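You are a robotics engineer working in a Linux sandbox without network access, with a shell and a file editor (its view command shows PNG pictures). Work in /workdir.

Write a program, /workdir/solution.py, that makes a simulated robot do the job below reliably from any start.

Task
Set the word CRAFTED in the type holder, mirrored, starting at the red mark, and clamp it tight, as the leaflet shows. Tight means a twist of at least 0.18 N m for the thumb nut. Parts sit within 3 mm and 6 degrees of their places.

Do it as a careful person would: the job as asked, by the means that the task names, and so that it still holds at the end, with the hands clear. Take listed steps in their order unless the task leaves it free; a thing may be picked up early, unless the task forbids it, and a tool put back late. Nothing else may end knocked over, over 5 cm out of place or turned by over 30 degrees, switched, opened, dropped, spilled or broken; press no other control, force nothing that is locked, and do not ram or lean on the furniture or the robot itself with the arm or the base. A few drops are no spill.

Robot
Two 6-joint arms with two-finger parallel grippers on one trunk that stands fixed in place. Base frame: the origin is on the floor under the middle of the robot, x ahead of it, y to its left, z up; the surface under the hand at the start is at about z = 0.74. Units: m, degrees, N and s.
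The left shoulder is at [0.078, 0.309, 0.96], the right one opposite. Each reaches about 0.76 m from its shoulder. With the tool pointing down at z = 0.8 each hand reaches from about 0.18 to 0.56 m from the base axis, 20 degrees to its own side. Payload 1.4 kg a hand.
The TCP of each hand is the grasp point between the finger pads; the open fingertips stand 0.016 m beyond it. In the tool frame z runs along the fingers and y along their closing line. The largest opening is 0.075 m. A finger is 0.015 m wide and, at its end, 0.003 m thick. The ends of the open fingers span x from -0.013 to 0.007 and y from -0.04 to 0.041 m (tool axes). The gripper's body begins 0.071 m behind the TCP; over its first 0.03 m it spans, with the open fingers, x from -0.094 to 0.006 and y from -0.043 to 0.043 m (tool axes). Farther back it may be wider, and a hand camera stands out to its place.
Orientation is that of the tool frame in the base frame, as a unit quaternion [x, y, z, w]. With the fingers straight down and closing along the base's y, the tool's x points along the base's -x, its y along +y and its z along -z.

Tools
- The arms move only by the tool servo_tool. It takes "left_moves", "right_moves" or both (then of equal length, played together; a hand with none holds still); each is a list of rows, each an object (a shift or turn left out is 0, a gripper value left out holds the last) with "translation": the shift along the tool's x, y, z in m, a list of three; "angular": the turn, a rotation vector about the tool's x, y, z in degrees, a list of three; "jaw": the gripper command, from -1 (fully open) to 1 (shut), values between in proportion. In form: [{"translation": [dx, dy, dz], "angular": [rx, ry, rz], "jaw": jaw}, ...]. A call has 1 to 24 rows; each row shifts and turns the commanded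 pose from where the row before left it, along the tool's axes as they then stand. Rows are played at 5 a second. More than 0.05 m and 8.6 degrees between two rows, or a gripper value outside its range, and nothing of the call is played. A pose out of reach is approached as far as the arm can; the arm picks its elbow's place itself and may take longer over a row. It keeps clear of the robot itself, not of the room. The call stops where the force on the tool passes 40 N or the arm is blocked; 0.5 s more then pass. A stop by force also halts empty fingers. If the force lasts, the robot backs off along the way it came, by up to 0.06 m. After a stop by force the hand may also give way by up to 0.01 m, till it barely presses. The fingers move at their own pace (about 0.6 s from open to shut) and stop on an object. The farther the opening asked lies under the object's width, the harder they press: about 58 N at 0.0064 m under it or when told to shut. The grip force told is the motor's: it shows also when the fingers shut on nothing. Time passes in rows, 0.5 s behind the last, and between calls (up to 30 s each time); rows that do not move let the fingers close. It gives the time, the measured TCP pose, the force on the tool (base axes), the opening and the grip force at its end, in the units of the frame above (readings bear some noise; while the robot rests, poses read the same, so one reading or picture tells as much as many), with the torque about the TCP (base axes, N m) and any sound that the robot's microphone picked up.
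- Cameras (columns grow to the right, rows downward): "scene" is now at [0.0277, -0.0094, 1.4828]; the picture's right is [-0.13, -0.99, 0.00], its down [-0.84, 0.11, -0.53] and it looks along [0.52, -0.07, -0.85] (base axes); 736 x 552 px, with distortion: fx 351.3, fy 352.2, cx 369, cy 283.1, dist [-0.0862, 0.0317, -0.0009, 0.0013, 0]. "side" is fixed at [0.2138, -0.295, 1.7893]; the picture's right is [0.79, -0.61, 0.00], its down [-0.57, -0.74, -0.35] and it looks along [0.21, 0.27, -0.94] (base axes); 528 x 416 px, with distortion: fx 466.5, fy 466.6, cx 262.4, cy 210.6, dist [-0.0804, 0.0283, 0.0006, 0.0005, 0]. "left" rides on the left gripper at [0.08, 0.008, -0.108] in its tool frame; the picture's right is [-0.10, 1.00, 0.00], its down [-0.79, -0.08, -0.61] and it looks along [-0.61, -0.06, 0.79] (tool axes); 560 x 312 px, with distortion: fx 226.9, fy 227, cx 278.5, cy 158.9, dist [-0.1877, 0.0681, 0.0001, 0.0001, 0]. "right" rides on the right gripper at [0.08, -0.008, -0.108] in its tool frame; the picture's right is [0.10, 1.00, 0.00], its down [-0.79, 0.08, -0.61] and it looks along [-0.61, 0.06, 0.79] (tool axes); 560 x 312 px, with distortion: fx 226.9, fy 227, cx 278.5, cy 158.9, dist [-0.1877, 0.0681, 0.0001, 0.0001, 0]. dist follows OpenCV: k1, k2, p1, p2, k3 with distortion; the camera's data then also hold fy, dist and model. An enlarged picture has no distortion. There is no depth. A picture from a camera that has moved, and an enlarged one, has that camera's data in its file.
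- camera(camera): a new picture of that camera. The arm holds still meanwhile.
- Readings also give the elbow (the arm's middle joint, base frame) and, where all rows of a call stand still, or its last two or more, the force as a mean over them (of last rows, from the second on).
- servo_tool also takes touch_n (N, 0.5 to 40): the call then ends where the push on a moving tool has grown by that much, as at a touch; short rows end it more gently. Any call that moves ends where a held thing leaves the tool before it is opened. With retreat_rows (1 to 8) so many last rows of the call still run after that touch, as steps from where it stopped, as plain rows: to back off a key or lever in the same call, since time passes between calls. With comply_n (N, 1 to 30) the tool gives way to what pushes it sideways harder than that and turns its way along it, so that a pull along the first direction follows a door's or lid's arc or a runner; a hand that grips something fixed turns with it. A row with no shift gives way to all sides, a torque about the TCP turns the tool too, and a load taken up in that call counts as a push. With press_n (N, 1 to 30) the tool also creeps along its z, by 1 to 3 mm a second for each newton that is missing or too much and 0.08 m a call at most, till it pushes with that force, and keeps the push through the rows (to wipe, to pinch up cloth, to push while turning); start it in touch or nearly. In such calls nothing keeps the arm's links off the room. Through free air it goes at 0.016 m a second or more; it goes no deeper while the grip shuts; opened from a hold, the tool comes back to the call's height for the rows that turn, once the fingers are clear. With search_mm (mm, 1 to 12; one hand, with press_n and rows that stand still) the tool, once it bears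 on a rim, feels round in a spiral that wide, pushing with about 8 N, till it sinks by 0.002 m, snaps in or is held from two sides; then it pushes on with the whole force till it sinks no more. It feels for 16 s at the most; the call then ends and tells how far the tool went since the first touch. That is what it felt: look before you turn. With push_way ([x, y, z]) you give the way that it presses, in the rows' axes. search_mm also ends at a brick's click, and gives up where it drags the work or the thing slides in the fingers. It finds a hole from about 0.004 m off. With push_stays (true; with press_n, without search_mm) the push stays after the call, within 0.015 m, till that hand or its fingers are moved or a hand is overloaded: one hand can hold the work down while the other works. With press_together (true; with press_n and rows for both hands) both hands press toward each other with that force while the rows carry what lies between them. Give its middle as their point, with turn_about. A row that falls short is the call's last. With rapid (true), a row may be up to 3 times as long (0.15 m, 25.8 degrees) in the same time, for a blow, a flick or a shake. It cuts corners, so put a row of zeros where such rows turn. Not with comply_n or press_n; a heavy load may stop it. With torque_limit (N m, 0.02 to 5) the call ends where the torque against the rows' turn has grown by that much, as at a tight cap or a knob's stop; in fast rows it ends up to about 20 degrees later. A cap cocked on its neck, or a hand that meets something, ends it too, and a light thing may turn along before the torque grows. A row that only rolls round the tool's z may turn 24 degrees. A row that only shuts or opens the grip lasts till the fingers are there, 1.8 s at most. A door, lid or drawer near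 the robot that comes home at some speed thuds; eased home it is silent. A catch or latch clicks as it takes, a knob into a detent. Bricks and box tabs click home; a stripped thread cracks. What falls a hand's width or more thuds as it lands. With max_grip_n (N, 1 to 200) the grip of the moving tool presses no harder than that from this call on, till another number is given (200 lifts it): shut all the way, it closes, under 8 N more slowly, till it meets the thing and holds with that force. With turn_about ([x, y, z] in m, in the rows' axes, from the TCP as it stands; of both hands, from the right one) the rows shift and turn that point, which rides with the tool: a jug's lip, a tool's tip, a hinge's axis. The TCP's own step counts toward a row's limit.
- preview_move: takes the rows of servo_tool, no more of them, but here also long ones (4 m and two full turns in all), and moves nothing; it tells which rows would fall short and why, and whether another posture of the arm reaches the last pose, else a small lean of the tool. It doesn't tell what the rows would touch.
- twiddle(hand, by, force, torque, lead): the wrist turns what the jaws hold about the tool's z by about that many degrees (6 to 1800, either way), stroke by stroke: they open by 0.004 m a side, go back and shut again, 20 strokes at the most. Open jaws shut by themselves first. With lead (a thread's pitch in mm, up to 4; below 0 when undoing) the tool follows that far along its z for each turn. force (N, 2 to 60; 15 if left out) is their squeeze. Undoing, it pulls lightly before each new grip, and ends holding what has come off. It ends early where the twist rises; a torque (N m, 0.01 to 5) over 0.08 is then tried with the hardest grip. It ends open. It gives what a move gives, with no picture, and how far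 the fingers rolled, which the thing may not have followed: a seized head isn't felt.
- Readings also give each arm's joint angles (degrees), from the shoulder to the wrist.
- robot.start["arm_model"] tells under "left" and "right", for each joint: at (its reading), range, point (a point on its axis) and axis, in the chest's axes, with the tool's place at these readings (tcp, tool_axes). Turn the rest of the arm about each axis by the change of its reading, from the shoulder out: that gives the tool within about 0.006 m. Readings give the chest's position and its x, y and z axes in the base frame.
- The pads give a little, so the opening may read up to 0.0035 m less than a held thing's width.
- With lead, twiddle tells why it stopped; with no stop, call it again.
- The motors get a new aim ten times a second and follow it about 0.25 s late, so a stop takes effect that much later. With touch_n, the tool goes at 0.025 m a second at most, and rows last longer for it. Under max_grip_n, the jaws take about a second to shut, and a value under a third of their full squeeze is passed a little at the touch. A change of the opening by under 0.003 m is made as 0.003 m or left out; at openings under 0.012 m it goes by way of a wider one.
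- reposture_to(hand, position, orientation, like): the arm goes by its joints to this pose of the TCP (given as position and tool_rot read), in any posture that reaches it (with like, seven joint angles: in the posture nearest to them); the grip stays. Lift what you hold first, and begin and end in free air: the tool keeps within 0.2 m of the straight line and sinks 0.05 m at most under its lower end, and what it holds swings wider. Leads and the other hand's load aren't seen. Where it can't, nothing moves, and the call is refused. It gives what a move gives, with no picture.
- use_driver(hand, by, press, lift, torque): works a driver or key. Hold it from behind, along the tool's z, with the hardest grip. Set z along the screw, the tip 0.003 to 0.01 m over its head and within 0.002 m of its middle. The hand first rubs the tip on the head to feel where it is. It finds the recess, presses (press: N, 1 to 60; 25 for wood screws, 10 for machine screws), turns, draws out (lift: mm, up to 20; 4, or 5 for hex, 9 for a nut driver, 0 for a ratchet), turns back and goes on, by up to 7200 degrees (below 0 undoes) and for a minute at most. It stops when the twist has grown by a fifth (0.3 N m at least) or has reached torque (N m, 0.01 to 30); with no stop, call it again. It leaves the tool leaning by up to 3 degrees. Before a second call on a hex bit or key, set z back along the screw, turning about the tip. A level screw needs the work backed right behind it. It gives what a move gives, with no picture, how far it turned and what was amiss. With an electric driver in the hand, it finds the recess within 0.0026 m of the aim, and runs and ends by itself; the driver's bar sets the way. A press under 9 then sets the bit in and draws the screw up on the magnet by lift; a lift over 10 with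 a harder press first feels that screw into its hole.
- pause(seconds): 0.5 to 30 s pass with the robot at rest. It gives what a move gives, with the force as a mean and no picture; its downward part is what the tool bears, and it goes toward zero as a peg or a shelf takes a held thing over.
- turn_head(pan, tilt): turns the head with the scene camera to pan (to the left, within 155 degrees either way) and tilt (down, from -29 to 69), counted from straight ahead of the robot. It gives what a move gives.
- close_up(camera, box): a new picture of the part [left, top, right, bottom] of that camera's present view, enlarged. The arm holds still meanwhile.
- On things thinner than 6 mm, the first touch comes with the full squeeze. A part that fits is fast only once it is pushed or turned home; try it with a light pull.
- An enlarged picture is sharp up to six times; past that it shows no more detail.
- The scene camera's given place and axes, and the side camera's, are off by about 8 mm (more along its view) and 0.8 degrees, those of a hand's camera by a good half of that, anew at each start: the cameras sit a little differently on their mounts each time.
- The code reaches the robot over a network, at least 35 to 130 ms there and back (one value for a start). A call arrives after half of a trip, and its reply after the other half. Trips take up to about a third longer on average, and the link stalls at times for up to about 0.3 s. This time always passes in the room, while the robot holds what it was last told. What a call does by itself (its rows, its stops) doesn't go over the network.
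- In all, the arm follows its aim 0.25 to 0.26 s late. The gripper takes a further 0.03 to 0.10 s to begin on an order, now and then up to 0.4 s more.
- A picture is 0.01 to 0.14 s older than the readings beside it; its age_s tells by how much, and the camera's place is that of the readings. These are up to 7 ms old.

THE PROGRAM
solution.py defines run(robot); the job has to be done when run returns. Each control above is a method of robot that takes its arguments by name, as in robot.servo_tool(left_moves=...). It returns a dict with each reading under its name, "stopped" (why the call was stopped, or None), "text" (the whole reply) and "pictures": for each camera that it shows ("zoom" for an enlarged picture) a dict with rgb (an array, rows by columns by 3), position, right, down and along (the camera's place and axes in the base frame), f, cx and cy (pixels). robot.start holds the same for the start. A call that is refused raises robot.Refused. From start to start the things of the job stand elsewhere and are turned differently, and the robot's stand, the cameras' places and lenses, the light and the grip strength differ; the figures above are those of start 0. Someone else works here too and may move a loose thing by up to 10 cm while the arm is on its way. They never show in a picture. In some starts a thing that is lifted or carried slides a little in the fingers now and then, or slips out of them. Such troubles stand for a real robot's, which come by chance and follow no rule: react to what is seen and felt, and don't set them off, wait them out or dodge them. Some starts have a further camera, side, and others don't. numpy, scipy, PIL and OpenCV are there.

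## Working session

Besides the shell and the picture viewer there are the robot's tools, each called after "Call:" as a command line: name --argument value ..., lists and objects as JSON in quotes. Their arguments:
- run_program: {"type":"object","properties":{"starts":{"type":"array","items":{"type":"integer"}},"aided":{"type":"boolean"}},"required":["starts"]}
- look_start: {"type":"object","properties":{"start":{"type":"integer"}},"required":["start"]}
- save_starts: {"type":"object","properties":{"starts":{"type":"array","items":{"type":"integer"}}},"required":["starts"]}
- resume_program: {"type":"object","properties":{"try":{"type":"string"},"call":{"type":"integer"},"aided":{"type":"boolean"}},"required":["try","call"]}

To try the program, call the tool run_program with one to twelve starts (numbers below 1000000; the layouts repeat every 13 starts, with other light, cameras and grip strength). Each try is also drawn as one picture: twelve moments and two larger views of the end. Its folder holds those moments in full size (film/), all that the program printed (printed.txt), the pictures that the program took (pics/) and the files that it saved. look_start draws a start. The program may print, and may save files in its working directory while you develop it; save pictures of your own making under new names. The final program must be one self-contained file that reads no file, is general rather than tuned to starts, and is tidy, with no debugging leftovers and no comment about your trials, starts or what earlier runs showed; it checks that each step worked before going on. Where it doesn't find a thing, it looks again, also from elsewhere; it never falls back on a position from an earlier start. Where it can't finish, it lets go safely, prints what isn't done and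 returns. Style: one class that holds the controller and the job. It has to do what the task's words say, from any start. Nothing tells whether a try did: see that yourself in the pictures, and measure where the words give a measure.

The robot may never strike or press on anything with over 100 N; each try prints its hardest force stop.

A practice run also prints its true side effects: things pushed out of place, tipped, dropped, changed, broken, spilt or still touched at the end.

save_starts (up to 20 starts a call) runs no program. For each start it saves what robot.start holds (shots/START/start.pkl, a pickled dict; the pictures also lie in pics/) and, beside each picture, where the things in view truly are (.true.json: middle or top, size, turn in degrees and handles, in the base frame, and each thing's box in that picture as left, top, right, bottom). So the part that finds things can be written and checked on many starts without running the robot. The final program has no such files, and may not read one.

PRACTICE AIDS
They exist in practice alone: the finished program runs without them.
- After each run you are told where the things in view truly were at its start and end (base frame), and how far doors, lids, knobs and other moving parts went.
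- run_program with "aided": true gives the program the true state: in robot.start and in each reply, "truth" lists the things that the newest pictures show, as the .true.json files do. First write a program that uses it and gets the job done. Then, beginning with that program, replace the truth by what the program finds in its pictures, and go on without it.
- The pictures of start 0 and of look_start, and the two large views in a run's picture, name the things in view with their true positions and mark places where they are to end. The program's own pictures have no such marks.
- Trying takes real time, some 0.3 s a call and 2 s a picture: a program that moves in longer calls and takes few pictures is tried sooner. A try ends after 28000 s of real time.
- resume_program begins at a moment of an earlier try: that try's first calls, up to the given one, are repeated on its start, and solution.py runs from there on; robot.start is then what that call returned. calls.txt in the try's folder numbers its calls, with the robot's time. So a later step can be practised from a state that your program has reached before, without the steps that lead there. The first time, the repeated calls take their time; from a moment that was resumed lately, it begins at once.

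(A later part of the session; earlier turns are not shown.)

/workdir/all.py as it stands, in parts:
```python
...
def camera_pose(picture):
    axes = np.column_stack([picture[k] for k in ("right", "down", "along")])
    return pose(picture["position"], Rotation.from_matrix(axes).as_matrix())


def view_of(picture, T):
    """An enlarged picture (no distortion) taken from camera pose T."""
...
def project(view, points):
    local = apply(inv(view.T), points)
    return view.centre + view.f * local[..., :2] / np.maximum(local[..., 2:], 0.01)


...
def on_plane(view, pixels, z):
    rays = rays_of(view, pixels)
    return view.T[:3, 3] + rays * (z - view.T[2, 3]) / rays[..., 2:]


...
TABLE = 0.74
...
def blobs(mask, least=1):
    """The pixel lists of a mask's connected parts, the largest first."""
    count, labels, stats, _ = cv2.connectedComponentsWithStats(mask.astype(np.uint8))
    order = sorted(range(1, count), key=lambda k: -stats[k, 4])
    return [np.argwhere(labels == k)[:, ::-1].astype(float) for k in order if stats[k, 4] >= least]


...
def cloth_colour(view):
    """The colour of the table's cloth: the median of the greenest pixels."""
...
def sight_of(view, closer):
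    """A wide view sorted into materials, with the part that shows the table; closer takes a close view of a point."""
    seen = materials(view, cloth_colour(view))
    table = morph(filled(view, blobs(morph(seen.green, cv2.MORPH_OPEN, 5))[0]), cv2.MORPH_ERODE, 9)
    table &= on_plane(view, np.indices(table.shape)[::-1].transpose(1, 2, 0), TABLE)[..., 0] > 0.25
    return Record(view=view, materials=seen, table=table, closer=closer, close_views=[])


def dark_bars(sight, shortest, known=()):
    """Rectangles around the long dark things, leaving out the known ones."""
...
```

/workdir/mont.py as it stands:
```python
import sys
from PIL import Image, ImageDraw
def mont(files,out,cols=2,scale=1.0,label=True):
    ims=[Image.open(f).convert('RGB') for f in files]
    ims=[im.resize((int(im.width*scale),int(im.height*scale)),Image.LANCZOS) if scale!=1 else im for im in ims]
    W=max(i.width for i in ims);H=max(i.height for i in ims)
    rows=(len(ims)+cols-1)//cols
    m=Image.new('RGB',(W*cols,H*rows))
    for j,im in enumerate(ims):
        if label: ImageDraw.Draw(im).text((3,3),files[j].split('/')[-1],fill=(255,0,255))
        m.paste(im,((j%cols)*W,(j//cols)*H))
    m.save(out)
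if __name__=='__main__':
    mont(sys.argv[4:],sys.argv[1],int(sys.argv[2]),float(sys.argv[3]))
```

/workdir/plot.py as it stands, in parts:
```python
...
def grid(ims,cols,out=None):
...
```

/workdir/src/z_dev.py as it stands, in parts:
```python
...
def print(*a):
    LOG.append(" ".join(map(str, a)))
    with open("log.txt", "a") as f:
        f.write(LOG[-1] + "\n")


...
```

```bash
cd /workdir && python3 mont.py /tmp/m.png 2 1.0 runs/037_start43/pics/009_zoom.png runs/037_start43/pics/012_zoom.png runs/037_start41/pics/009_zoom.png runs/037_start41/pics/015_zoom.png; cat dev.py; cat t_survey.py; ls shots
```

```text
import sys,pickle,glob,json,time
exec(compile(''.join(open(f).read() for f in sorted(glob.glob('/workdir/src/[a-y]_*.py'))),'/workdir/all.py','exec'))
open('/workdir/all.py','w').write(''.join(open(f).read() for f in sorted(glob.glob('/workdir/src/[a-y]_*.py'))))
from plot import grid,plot
np.set_printoptions(precision=4,suppress=True,linewidth=170)
def draw(view,parts,T,covers=(),im=None,col=(255,0,255),z=1):
    if im is None: im=cv2.resize(view.rgb[:,:,::-1].astype(np.uint8),None,fx=z,fy=z,interpolation=cv2.INTER_CUBIC).copy()
    for form,place in parts:
        idx=visible_edges(view,form,T@place,covers)
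        for p in project(view,apply(T@place,form.points[idx])):
            cv2.circle(im,(int(((p[0]+.5)*z-.5)*16),int(((p[1]+.5)*z-.5)*16)),10,col,-1,cv2.LINE_AA,4)
    return im
def shapefit(make,par,groups,iters=4,reach=3):
    """groups: list of dict(views,T,covers,prior,spread,kw)"""
    from scipy.spatial import cKDTree
    keys=list(par)
    for it in range(iters):
        A=np.eye(len(keys))*0.5;bb=np.zeros(len(keys))
        for g in groups:
            kw=g.get('kw',{})
            form=make(**par,**kw)
            kws=g.get('kws',[kw]*len(g['views']))
            r=refine([(v,[(make(**par,**k),np.eye(4))]) for v,k in zip(g['views'],kws)],g['T'],g['T'],g['spread'],g.get('covers',()),reaches=(4,3,2,2)); g['T']=T=r.T; g['support']=r.support
            Js=[];o=[];w=[]
            for view,kw in zip(g['views'],kws):
                form=make(**par,**kw)
                D=[]
                for k in keys:
                    f2=make(**{**par,k:par[k]+0.01},**kw)
                    d,i=cKDTree(np.c_[f2.points,np.abs(f2.tangents)*1e-4]).query(np.c_[form.points,np.abs(form.tangents)*1e-4])
                    dd=(f2.points[i]-form.points)/0.01; dd[d>5e-5]=0; D.append(dd)
                D=np.array(D)
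                idx=visible_edges(view,form,T,g.get('covers',()))
                if not len(idx): continue
                world,pix,nor=edge_pixels(view,T,form.points[idx],form.tangents[idx])
                off,cl=edge_offsets(view,pix,nor,reach)
                depth=apply(inv(view.T),world)[:,2:]
                pull=np.c_[nor*view.f,-((pix-view.centre)*nor).sum(1)]/depth@view.T[:3,:3].T
                Js.append(np.c_[pull,np.cross(world-T[:3,3],pull),np.einsum('kni,ni->nk',D[:,idx]@T[:3,:3].T,pull)]);o.append(off);w.append(cl/(1+(off/(0.4*reach))**2))
            J=np.concatenate(Js);o=np.concatenate(o);w=np.concatenate(w)
            H=J.T@(J*w[:,None]);gv=J.T@(w*o); Hp=np.linalg.inv(H[:6,:6]+np.linalg.inv(g['spread']))
            A+=H[6:,6:]-H[6:,:6]@Hp@H[:6,6:]; bb+=gv[6:]-H[6:,:6]@Hp@gv[:6]
        d=np.linalg.solve(A,bb)
        par={k:par[k]+d[i] for i,k in enumerate(keys)}
    print({k:(round(float(par[k]),2),round(float(np.sqrt(np.linalg.inv(A)[i,i])),2)) for i,k in enumerate(keys)},[round(g['support'],2) for g in groups])
    return par

def tool(l,h): return pose(l['read'][h+'_position'],Rotation.from_quat(l['read'][h+'_tool_rot']).as_matrix())
def state(run, call):
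    J=Typesetter.__new__(Typesetter); J.__dict__.update(pickle.load(open(f'/workdir/runs/{run}/s{call}.pkl','rb'))); J.note=J.note2=lambda *a:None
    if isinstance(J.overview,tuple): J.overview=view_of(*J.overview)
    J.__dict__.setdefault("turning",None); J.__dict__.setdefault("failed_grips",[]); J.__dict__.setdefault("nut_rests",[])
    return J
from dev import *
class Fake:
    def __init__(s,st):
        s.start=pickle.load(open(f'shots/{st}/start.pkl','rb')); s.log=pickle.load(open(f'runs/007_start{st}/log.pkl','rb')); s.n=0
        s.start['pictures']['scene']=s.log[0]['pic']
    def turn_head(s,**k): return {}
    def camera(s,camera): return {'pictures':{'scene':s.log[0]['pic']}}
    def close_up(s,camera,box):
        s.n+=1
        if box[2]-box[0]>300: return {'pictures':{'zoom':s.log[1]['pic']}}
        p=s.log[0]['pic'];K=np.array([[p['f'],0,p['cx']],[0,p['fy'],p['cy']],[0,0,1]])
        c=cv2.undistortPoints(np.array([[[(box[0]+box[2])/2,(box[1]+box[3])/2]]]),K,p['dist'])[0,0]; f=p['f']*736/(box[2]-box[0])*0.97
        cx,cy=368-f*c[0],276-f*c[1]; im=np.zeros((552,736,3),np.uint8)
        for l in s.log[1:]:
            q=l['pic'];k=f/q['f'];M=np.array([[k,0,cx-k*q['cx']],[0,k,cy-k*q['cy']]])
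            w=cv2.warpAffine(q['rgb'],M,(736,552),flags=cv2.INTER_CUBIC);m=cv2.erode(cv2.warpAffine(np.ones((552,736),np.uint8),M,(736,552)),np.ones((7,7)))>0
            im[m]=w[m]
        return {'pictures':{'zoom':dict(rgb=im,f=f,cx=cx,cy=cy)}}
if __name__=='__main__':
  from tru import things
  ims=[]
  for st in map(int,sys.argv[1:]):
    r=Fake(st);J=Typesetter(r);J.note2=lambda *a:None;J.park=lambda a:(setattr(a,'read',np.array([40*a.outward,-5,105,73,0,0])),setattr(a,'parked',True));t0=time.time();J.survey()
    tr=things(st)+[t for l in r.log for t in l['truth']]
    h=[t for t in tr if t['name']=='type holder'][0];off=np.array(h['centre'][:2])-J.holder.T[:2,3]
    out=[]
    for it in [J.holder,J.plate]+J.loose:
        m=middle_of(it);m[:2]+=off;t=min([t for t in tr if 'board' not in t['name']],key=lambda t:apart(m,t['centre']))
        d=(m-t['centre'])*1e3;nm=t['name'].split()[-1]
        ok=nm.lower()==it.name.lower()
        out.append(f"{it.name}{'' if ok else '!'+nm}({d[0]:.0f},{d[1]:.0f},{d[2]:.0f}"+(f",y{wrap(yaw_of(it.T)-t['yaw'],180 if it.name=='spacer' else 360):.0f}" if it.name not in('nut','brass','unknown') else '')+(f",{it.stance},t{t['tilt']},{heading(it.T[:3,2]):.0f}/{t['yaw']}" if it.stance!='upright' else '')+(f",s{it.support:.2f}" if it.support else '')+")")
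    print(st,r.n,round(time.time()-t0,1),(off*1e3).round(),[f.name[0] for f in J.fixtures],' '.join(out))
    v=J.overview;im=v.rgb[:,:,::-1].astype(np.uint8).copy()
    for it in J.obstacles(): cv2.polylines(im,[cv2.convexHull(project(v,apply(it.T,it.form.corners)).astype(np.int32))],True,(255,0,255))
    ims.append(im[130:400])
  grid(ims[:8],2,'pics/m.png')
0
1
10
11
12
16
2
24
3
4
5
6
7
8
9Traceback (most recent call last):
  File "/workdir/mont.py", line 14, in <module>
    mont(sys.argv[4:],sys.argv[1],int(sys.argv[2]),float(sys.argv[3]))
    ~~~~^^^^^^^^^^^^^^^^^^^^^^^^^^^^^^^^^^^^^^^^^^^^^^^^^^^^^^^^^^^^^^
  File "/workdir/mont.py", line 4, in mont
    ims=[Image.open(f).convert('RGB') for f in files]
         ~~~~~~~~~~^^^
    fp = builtins.open(filename, "rb")
FileNotFoundError: [Errno 2] No such file or directory: 'runs/037_start41/pics/009_zoom.png'
```

View /tmp/m.png

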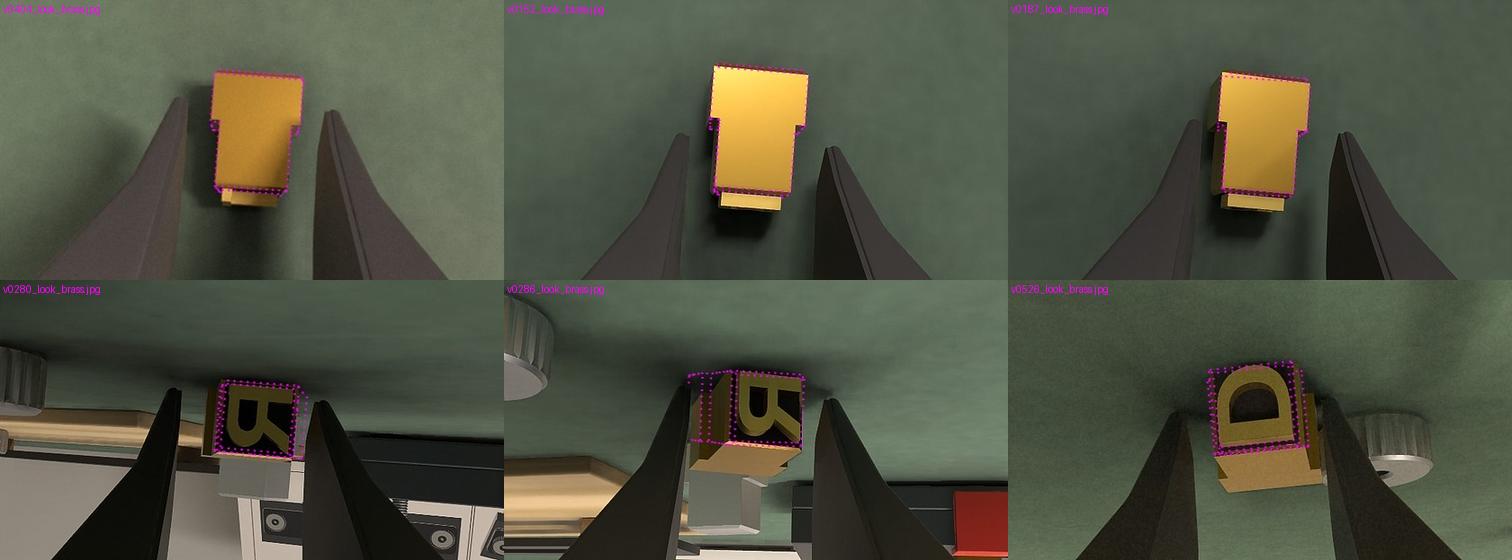

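```bash
cd /workdir && ls runs/037_start41/pics | head -20; ls runs/037_start41/pics | wc -l; python3 mont.py /tmp/m.png 2 1.0 runs/037_start43/pics/009_zoom.png runs/037_start43/pics/012_zoom.png runs/037_start43/pics/015_zoom.png runs/037_start41/pics/000_scene.png
```

```text
000_left.json
000_left.png
000_right.json
000_right.png
000_scene.json
000_scene.png
000_side.json
000_side.png
007_scene.json
007_scene.png
008_zoom.json
008_zoom.png
010_scene.json
010_scene.png
011_zoom.json
011_zoom.png
013_scene.json
013_scene.png
014_zoom.json
014_zoom.png
418
```

View /tmp/m.png

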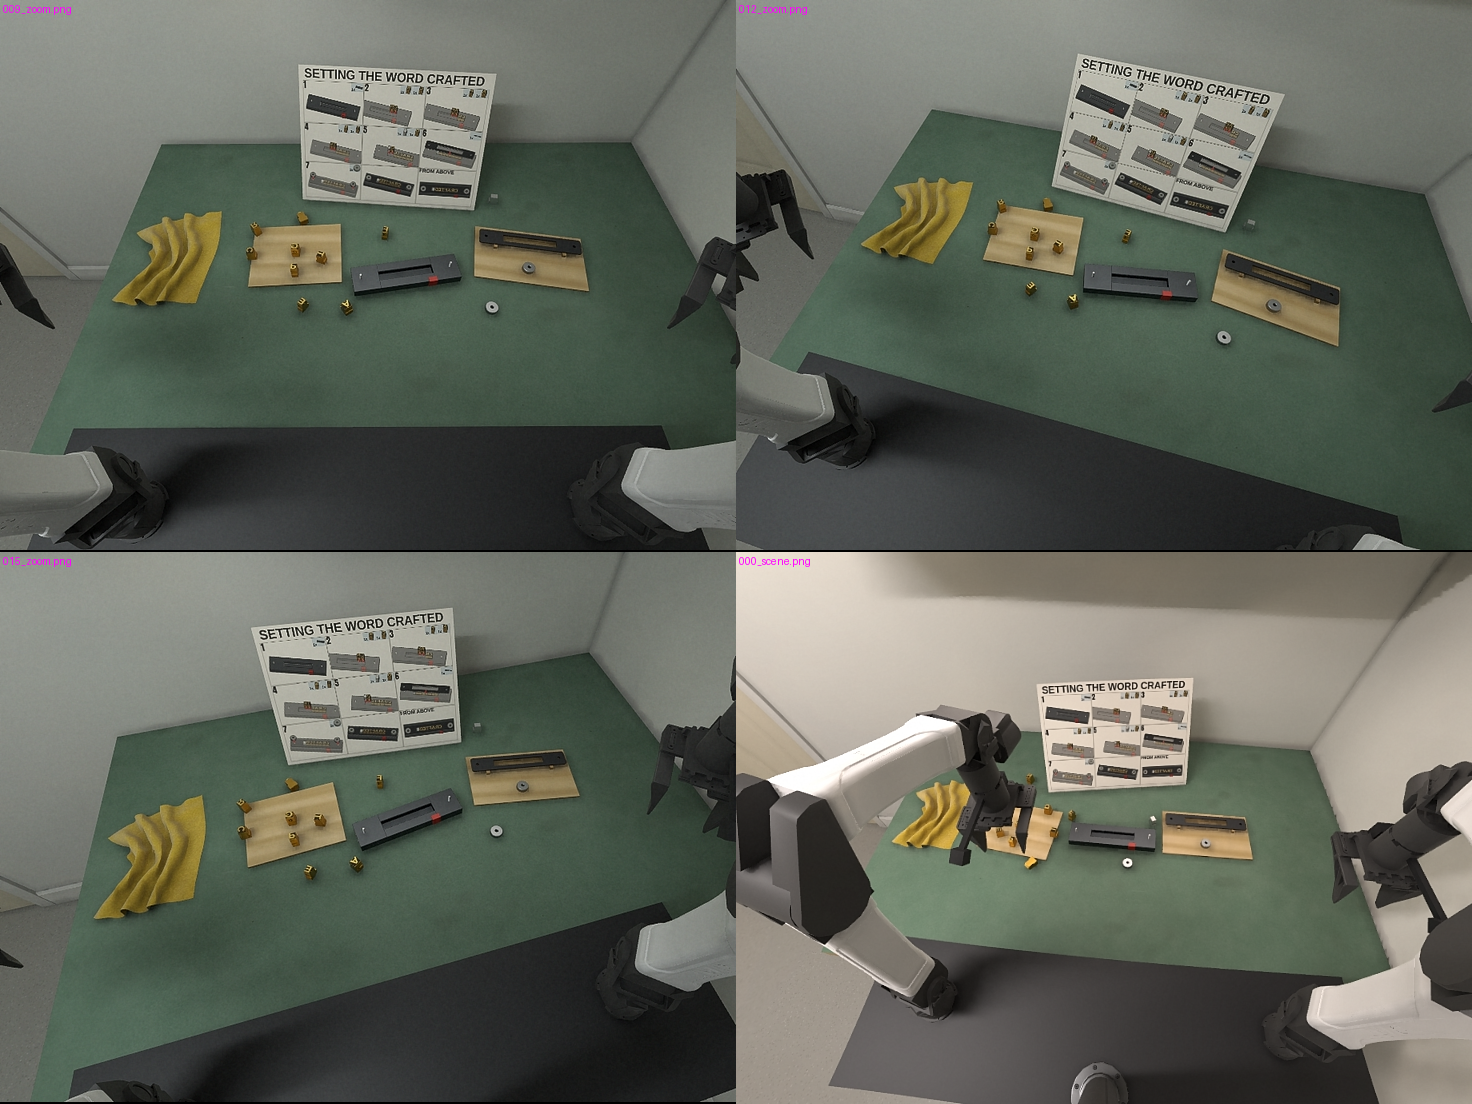

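```bash
cd /workdir && cat > t17.py <<'EOF'
from dev import *
from PIL import Image
def load(run, n):
    j=json.load(open(f'runs/{run}/pics/{n:03d}_zoom.json')); j['rgb']=np.array(Image.open(f'runs/{run}/pics/{n:03d}_zoom.png').convert('RGB'))
    return view_of(j, camera_pose(j))
if __name__=='__main__':
  ims=[]
  for run,n in (('037_start43',9),('037_start43',12),('037_start41',8),('037_start41',11)):
    v=load(run,n); s=sight_of(v,None); m=s.materials
    dark=(m.red | ~m.green & ~m.brass & (m.light < -0.12)) & s.table
    im=v.rgb[:,:,::-1].astype(np.uint8).copy()
    im2=im.copy(); im2[dark]=(255,0,255); im2[m.red]=(0,0,255); im2[m.grey&s.table&~dark]=(255,255,0)
    print(run,n,cloth_colour(v),[(b.middle.round(2),round(b.length,3),round(b.width,3)) for b in dark_bars(s,0.05)], [on_plane(v,p.mean(0),TABLE+.015).round(3) for p in blobs(m.red&s.table,20)])
    ims+= [im[150:380],im2[150:380]]
  grid(ims,2,'/tmp/m.png')
EOF
python3 t17.py
```

```text
037_start43 9 [68.5957 86.1527 71.5696] [(array([ 0.57, -0.36]), 0.23, 0.052), (array([ 0.49, -0.11]), 0.176, 0.076), (array([ 0.42, -0.66]), 0.173, 0.038), (array([ 0.74, -0.19]), 0.128, 0.043), (array([ 0.76, -0.05]), 0.123, 0.042), (array([ 0.88, -0.23]), 0.116, 0.032)] [array([ 0.472, -0.135,  0.755])]
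037_start43 12 [67.3763 84.6841 70.2875] [(array([ 0.57, -0.37]), 0.229, 0.05), (array([ 0.49, -0.11]), 0.178, 0.074), (array([ 0.4 , -0.66]), 0.126, 0.028), (array([ 0.74, -0.19]), 0.129, 0.044), (array([ 0.75, -0.05]), 0.122, 0.042), (array([ 0.88, -0.23]), 0.12, 0.032)] [array([ 0.472, -0.136,  0.755])]
037_start41 8 [ 96.4887 111.601   91.0234] [(array([ 0.57, -0.24]), 0.231, 0.052), (array([0.51, 0.05]), 0.189, 0.074), (array([ 0.77, -0.12]), 0.131, 0.043), (array([0.75, 0.02]), 0.121, 0.044)] [array([ 0.483, -0.03 ,  0.755])]
037_start41 11 [ 94.8017 109.678   89.276 ] [(array([ 0.57, -0.24]), 0.231, 0.051), (array([0.51, 0.05]), 0.18, 0.066), (array([ 0.76, -0.12]), 0.133, 0.044), (array([0.75, 0.02]), 0.12, 0.043)] [array([ 0.48 , -0.029,  0.755])]
```

View /tmp/m.png

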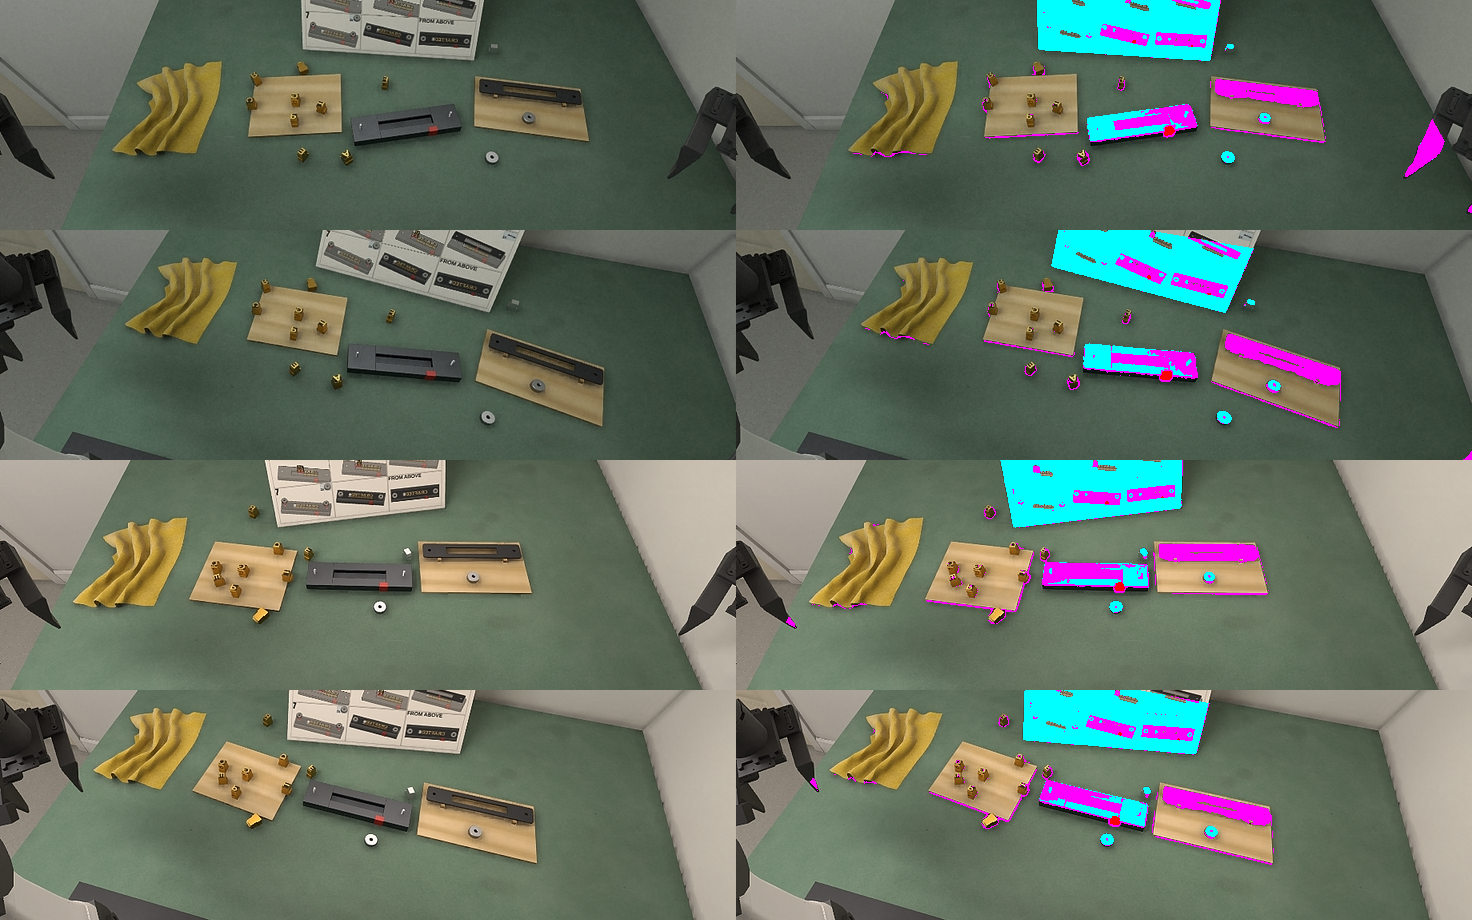

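Call:
save_starts --starts '[200,201,202,203,204,205,206,207,208,209,210,211,212,213,214,215,216,217,218,219]'

```text
shots/200: start.pkl, pics/000_scene.true.json, pics/000_right.true.json, pics/000_left.true.json, pics/000_side.true.json
shots/201: start.pkl, pics/000_scene.true.json, pics/000_right.true.json, pics/000_left.true.json, pics/000_side.true.json
shots/202: start.pkl, pics/000_scene.true.json, pics/000_right.true.json, pics/000_left.true.json, pics/000_side.true.json
shots/203: start.pkl, pics/000_scene.true.json, pics/000_right.true.json, pics/000_left.true.json, pics/000_side.true.json
shots/204: start.pkl, pics/000_scene.true.json, pics/000_right.true.json, pics/000_left.true.json, pics/000_side.true.json
shots/205: start.pkl, pics/000_scene.true.json, pics/000_right.true.json, pics/000_left.true.json, pics/000_side.true.json
shots/206: start.pkl, pics/000_scene.true.json, pics/000_right.true.json, pics/000_left.true.json, pics/000_side.true.json
shots/207: start.pkl, pics/000_scene.true.json, pics/000_right.true.json, pics/000_left.true.json, pics/000_side.true.json
shots/208: start.pkl, pics/000_scene.true.json, pics/000_right.true.json, pics/000_left.true.json, pics/000_side.true.json
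shots/209: start.pkl, pics/000_scene.true.json, pics/000_right.true.json, pics/000_left.true.json, pics/000_side.true.json
shots/210: start.pkl, pics/000_scene.true.json, pics/000_right.true.json, pics/000_left.true.json, pics/000_side.true.json
shots/211: start.pkl, pics/000_scene.true.json, pics/000_right.true.json, pics/000_left.true.json, pics/000_side.true.json
shots/212: start.pkl, pics/000_scene.true.json, pics/000_right.true.json, pics/000_left.true.json, pics/000_side.true.json
shots/213: start.pkl, pics/000_scene.true.json, pics/000_right.true.json, pics/000_left.true.json, pics/000_side.true.json
shots/214: start.pkl, pics/000_scene.true.json, pics/000_right.true.json, pics/000_left.true.json, pics/000_side.true.json
shots/215: start.pkl, pics/000_scene.true.json, pics/000_right.true.json, pics/000_left.true.json, pics/000_side.true.json
shots/216: start.pkl, pics/000_scene.true.json, pics/000_right.true.json, pics/000_left.true.json, pics/000_side.true.json
shots/217: start.pkl, pics/000_scene.true.json, pics/000_right.true.json, pics/000_left.true.json, pics/000_side.true.json
shots/218: start.pkl, pics/000_scene.true.json, pics/000_right.true.json, pics/000_left.true.json, pics/000_side.true.json
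shots/219: start.pkl, pics/000_scene.true.json, pics/000_right.true.json, pics/000_left.true.json, pics/000_side.true.json
```

Call:
save_starts --starts '[220,221,222,223,224,225,226,227,228,229,230,231,232,233,234,235,236,237,238,239]'

```text
shots/220: start.pkl, pics/000_scene.true.json, pics/000_right.true.json, pics/000_left.true.json, pics/000_side.true.json
shots/221: start.pkl, pics/000_scene.true.json, pics/000_right.true.json, pics/000_left.true.json, pics/000_side.true.json
shots/222: start.pkl, pics/000_scene.true.json, pics/000_right.true.json, pics/000_left.true.json, pics/000_side.true.json
shots/223: start.pkl, pics/000_scene.true.json, pics/000_right.true.json, pics/000_left.true.json, pics/000_side.true.json
shots/224: start.pkl, pics/000_scene.true.json, pics/000_right.true.json, pics/000_left.true.json, pics/000_side.true.json
shots/225: start.pkl, pics/000_scene.true.json, pics/000_right.true.json, pics/000_left.true.json, pics/000_side.true.json
shots/226: start.pkl, pics/000_scene.true.json, pics/000_right.true.json, pics/000_left.true.json, pics/000_side.true.json
shots/227: start.pkl, pics/000_scene.true.json, pics/000_right.true.json, pics/000_left.true.json, pics/000_side.true.json
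shots/228: start.pkl, pics/000_scene.true.json, pics/000_right.true.json, pics/000_left.true.json, pics/000_side.true.json
shots/229: start.pkl, pics/000_scene.true.json, pics/000_right.true.json, pics/000_left.true.json, pics/000_side.true.json
shots/230: start.pkl, pics/000_scene.true.json, pics/000_right.true.json, pics/000_left.true.json, pics/000_side.true.json
shots/231: start.pkl, pics/000_scene.true.json, pics/000_right.true.json, pics/000_left.true.json, pics/000_side.true.json
shots/232: start.pkl, pics/000_scene.true.json, pics/000_right.true.json, pics/000_left.true.json, pics/000_side.true.json
shots/233: start.pkl, pics/000_scene.true.json, pics/000_right.true.json, pics/000_left.true.json, pics/000_side.true.json
shots/234: start.pkl, pics/000_scene.true.json, pics/000_right.true.json, pics/000_left.true.json, pics/000_side.true.json
shots/235: start.pkl, pics/000_scene.true.json, pics/000_right.true.json, pics/000_left.true.json, pics/000_side.true.json
shots/236: start.pkl, pics/000_scene.true.json, pics/000_right.true.json, pics/000_left.true.json, pics/000_side.true.json
shots/237: start.pkl, pics/000_scene.true.json, pics/000_right.true.json, pics/000_left.true.json, pics/000_side.true.json
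shots/238: start.pkl, pics/000_scene.true.json, pics/000_right.true.json, pics/000_left.true.json, pics/000_side.true.json
shots/239: start.pkl, pics/000_scene.true.json, pics/000_right.true.json, pics/000_left.true.json, pics/000_side.true.json
```

Call:
save_starts --starts '[240,241,242,243,244,245,246,247,248,249,250,251,252,253,254,255,256,257,258,259]'

```text
shots/240: start.pkl, pics/000_scene.true.json, pics/000_right.true.json, pics/000_left.true.json, pics/000_side.true.json
shots/241: start.pkl, pics/000_scene.true.json, pics/000_right.true.json, pics/000_left.true.json, pics/000_side.true.json
shots/242: start.pkl, pics/000_scene.true.json, pics/000_right.true.json, pics/000_left.true.json, pics/000_side.true.json
shots/243: start.pkl, pics/000_scene.true.json, pics/000_right.true.json, pics/000_left.true.json, pics/000_side.true.json
shots/244: start.pkl, pics/000_scene.true.json, pics/000_right.true.json, pics/000_left.true.json, pics/000_side.true.json
shots/245: start.pkl, pics/000_scene.true.json, pics/000_right.true.json, pics/000_left.true.json, pics/000_side.true.json
shots/246: start.pkl, pics/000_scene.true.json, pics/000_right.true.json, pics/000_left.true.json, pics/000_side.true.json
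shots/247: start.pkl, pics/000_scene.true.json, pics/000_right.true.json, pics/000_left.true.json, pics/000_side.true.json
shots/248: start.pkl, pics/000_scene.true.json, pics/000_right.true.json, pics/000_left.true.json, pics/000_side.true.json
shots/249: start.pkl, pics/000_scene.true.json, pics/000_right.true.json, pics/000_left.true.json, pics/000_side.true.json
shots/250: start.pkl, pics/000_scene.true.json, pics/000_right.true.json, pics/000_left.true.json, pics/000_side.true.json
shots/251: start.pkl, pics/000_scene.true.json, pics/000_right.true.json, pics/000_left.true.json, pics/000_side.true.json
shots/252: start.pkl, pics/000_scene.true.json, pics/000_right.true.json, pics/000_left.true.json, pics/000_side.true.json
shots/253: start.pkl, pics/000_scene.true.json, pics/000_right.true.json, pics/000_left.true.json, pics/000_side.true.json
shots/254: start.pkl, pics/000_scene.true.json, pics/000_right.true.json, pics/000_left.true.json, pics/000_side.true.json
shots/255: start.pkl, pics/000_scene.true.json, pics/000_right.true.json, pics/000_left.true.json, pics/000_side.true.json
shots/256: start.pkl, pics/000_scene.true.json, pics/000_right.true.json, pics/000_left.true.json, pics/000_side.true.json
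shots/257: start.pkl, pics/000_scene.true.json, pics/000_right.true.json, pics/000_left.true.json, pics/000_side.true.json
shots/258: start.pkl, pics/000_scene.true.json, pics/000_right.true.json, pics/000_left.true.json, pics/000_side.true.json
shots/259: start.pkl, pics/000_scene.true.json, pics/000_right.true.json, pics/000_left.true.json, pics/000_side.true.json
```

```bash
cd /workdir && python3 -c "
import json,pickle
t=json.load(open('shots/200/pics/000_scene.true.json')); print(json.dumps(t)[:900])
s=pickle.load(open('shots/200/start.pkl','rb')); print({k:v for k,v in s['pictures']['scene'].items() if k!='rgb'})
"; cat plot.py
```

```text
{"time_s": 0.0, "things": [{"name": "type holder", "centre": [0.512, -0.127, 0.758], "size": [0.23, 0.062, 0.036], "yaw": -93.0, "tilt": 0, "foot_top_z": [0.74, 0.776], "box": [348, 308, 453, 338]}, {"name": "brass letter c", "centre": [0.569, 0.169, 0.761], "size": [0.015, 0.02, 0.03], "yaw": 167.0, "tilt": 0, "foot_top_z": [0.746, 0.776], "box": [263, 303, 274, 315]}, {"name": "brass letter r", "centre": [0.648, 0.185, 0.755], "size": [0.015, 0.02, 0.03], "yaw": 142.0, "tilt": 0, "foot_top_z": [0.74, 0.77], "box": [259, 278, 271, 291]}, {"name": "brass letter a", "centre": [0.421, -0.073, 0.755], "size": [0.017, 0.02, 0.03], "yaw": -94.0, "tilt": 0, "foot_top_z": [0.74, 0.77], "box": [376, 355, 385, 368]}, {"name": "brass letter f", "centre": [0.598, 0.062, 0.761], "size": [0.012, 0.02, 0.03], "yaw": -22.0, "tilt": 0, "foot_top_z": [0.746, 0.776], "box": [310, 290, 320, 302]}, {"name":
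{'position': array([ 0.037 , -0.0078,  1.4935]), 'right': array([-0.0931, -0.9957,  0.    ]), 'down': array([-0.7666,  0.0717, -0.6381]), 'along': array([ 0.6353, -0.0594, -0.77  ]), 'f': 395.5, 'cx': 369.0, 'cy': 283.1, 'fy': 396.5, 'dist': array([-0.0862,  0.0317, -0.0009,  0.0013,  0.    ]), 'model': 'radial', 'age_s': 0.033}
import numpy as np, cv2
def plot(series,W=420,H=300,title='',dots=True):
    im=np.full((H,W,3),255,np.uint8)
    X=np.concatenate([np.asarray(s[0],float) for s in series]);Y=np.concatenate([np.asarray(s[1],float) for s in series])
    x0,x1,y0,y1=X.min(),X.max()+1e-9,Y.min(),Y.max()+1e-9
    cols=[(200,0,0),(0,0,220),(0,150,0),(0,150,200),(150,0,150),(0,0,0)]
    for k,(x,y) in enumerate(series):
        P=np.c_[45+(np.asarray(x)-x0)/(x1-x0)*(W-55),H-20-(np.asarray(y)-y0)/(y1-y0)*(H-40)].astype(np.int32)
        cv2.polylines(im,[P],False,cols[k%6],1,cv2.LINE_AA)
        if dots:
            for p in P: cv2.circle(im,tuple(map(int,p)),2,cols[k%6],-1)
    for t,p in ((f'{y1:.2f}',(0,25)),(f'{y0:.2f}',(0,H-20)),(f'{x0:.2f}',(40,H-4)),(f'{x1:.2f}',(W-50,H-4)),(title,(80,14))):
        cv2.putText(im,t,p,0,0.4,(0,0,0),1,cv2.LINE_AA)
    return im
def grid(ims,cols,out=None):
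    H=max(i.shape[0] for i in ims);W=max(i.shape[1] for i in ims)
    rows=(len(ims)+cols-1)//cols; m=np.zeros((rows*H,cols*W,3),np.uint8)
    for j,i in enumerate(ims):
        if i.ndim==2: i=np.dstack([i]*3)
        m[j//cols*H:j//cols*H+i.shape[0],j%cols*W:j%cols*W+i.shape[1]]=i
    if out: cv2.imwrite(out,m)
    return m
```

```bash
cd /workdir && cat > t18.py <<'EOF'
from dev import *
def start_view(st):
    s=pickle.load(open(f'shots/{st}/start.pkl','rb')); p=s['pictures']['scene']
    K=np.array([[p['f'],0,p['cx']],[0,p['fy'],p['cy']],[0,0,1]]); f=p['f']*1.3
    K2=np.array([[f,0,p['cx']],[0,f,p['cy']],[0,0,1]])
    m=cv2.initUndistortRectifyMap(K,p['dist'],None,K2,(736,552),cv2.CV_32FC1)
    v=view_of(dict(rgb=cv2.remap(p['rgb'],*m,cv2.INTER_CUBIC),f=f,cx=p['cx'],cy=p['cy']),camera_pose(p))
    tr=json.load(open(f'shots/{st}/pics/000_scene.true.json'))['things']
    for t in tr:
        b=np.array(t['box'],float).reshape(2,1,2); t['b']=cv2.undistortPoints(b,K,p['dist'],P=K2).ravel()
    return v,tr
def paint(v,s):
    m=s.materials; im=v.rgb[:,:,::-1].astype(np.uint8).copy(); im2=im*0
    im2[m.green]=(0,90,0); im2[m.wood]=(60,110,160); im2[m.brass]=(0,220,255); im2[m.grey]=(255,255,0)
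    dark=(~m.green & ~m.brass & (m.light < -0.12)); im2[dark]=(255,0,255); im2[m.red]=(0,0,255); im2[~s.table]//=3
    return im,im2
if __name__=='__main__':
    ims=[]
    for st in range(int(sys.argv[1]),int(sys.argv[2])):
        v,tr=start_view(st); s=sight_of(v,None); im,im2=paint(v,s)
        c=project(v,[0.53,-0.05,TABLE]).astype(int); sl=np.s_[max(c[1]-90,0):c[1]+70,max(c[0]-280,0):c[0]+280]
        cv2.putText(im[sl],str(st),(2,14),0,.5,(255,255,255))
        ims+=[cv2.resize(x[sl],(392,112),interpolation=cv2.INTER_AREA) for x in (im,im2)]
    grid(ims,4,'/tmp/m.png')
EOF
python3 t18.py 200 220
```

```text
Traceback (most recent call last):
  File "/workdir/t18.py", line 20, in <module>
    v,tr=start_view(st); s=sight_of(v,None); im,im2=paint(v,s)
         ~~~~~~~~~~^^^^
  File "/workdir/t18.py", line 10, in start_view
    b=np.array(t['box'],float).reshape(2,1,2); t['b']=cv2.undistortPoints(b,K,p['dist'],P=K2).ravel()
               ~^^^^^^^
KeyError: 'box'
```

View /tmp/m.png

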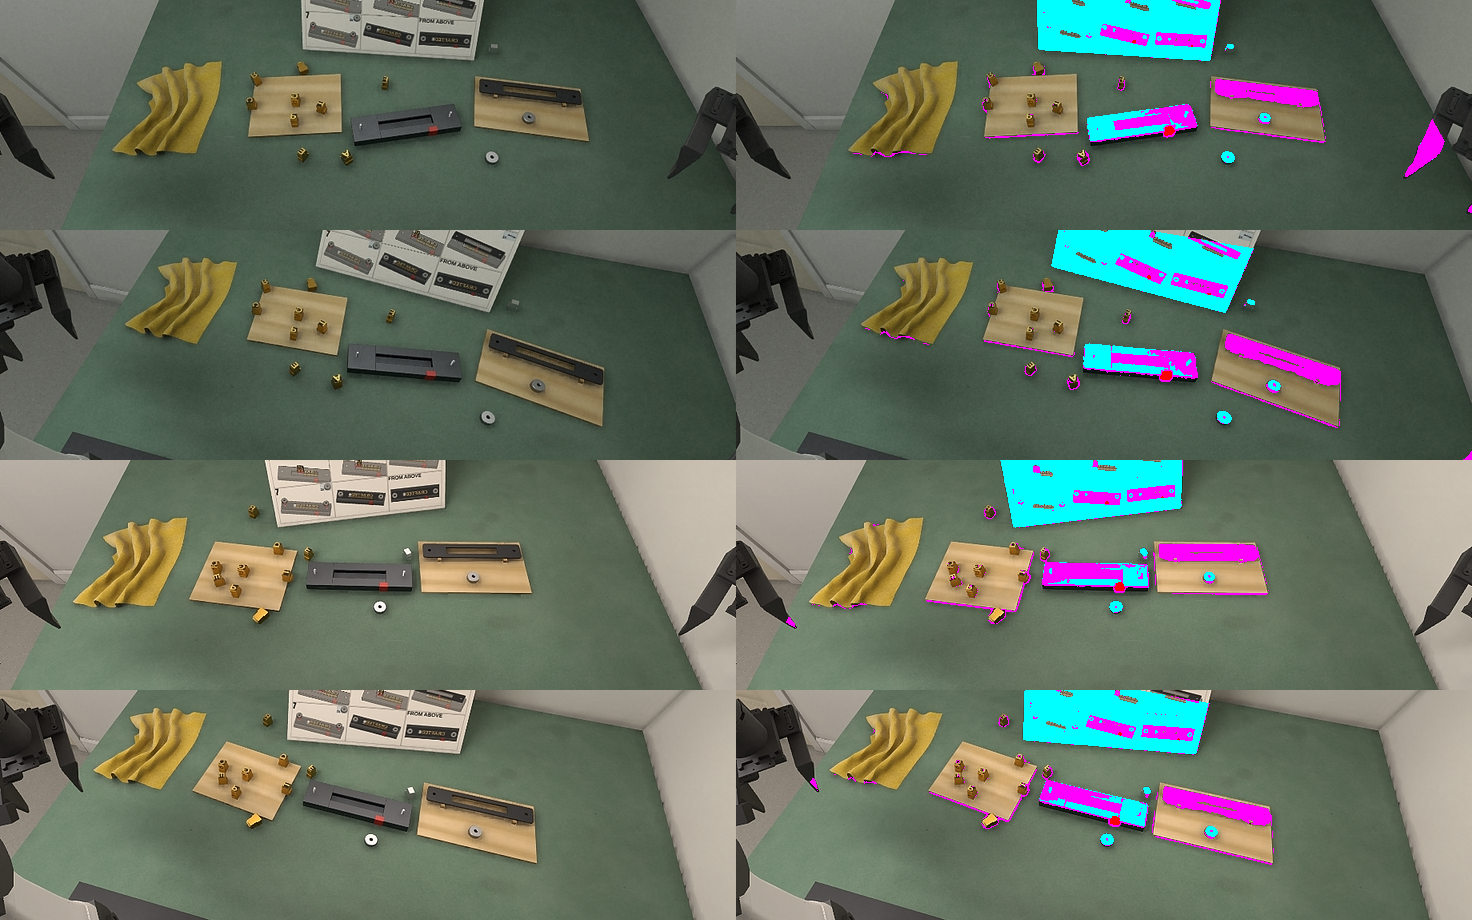

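```bash
cd /workdir && sed -i "s/\['things'\]$/['things']; tr=[t for t in tr if 'box' in t]/" t18.py && python3 t18.py 200 220 && echo ok
```

```text
ok
```

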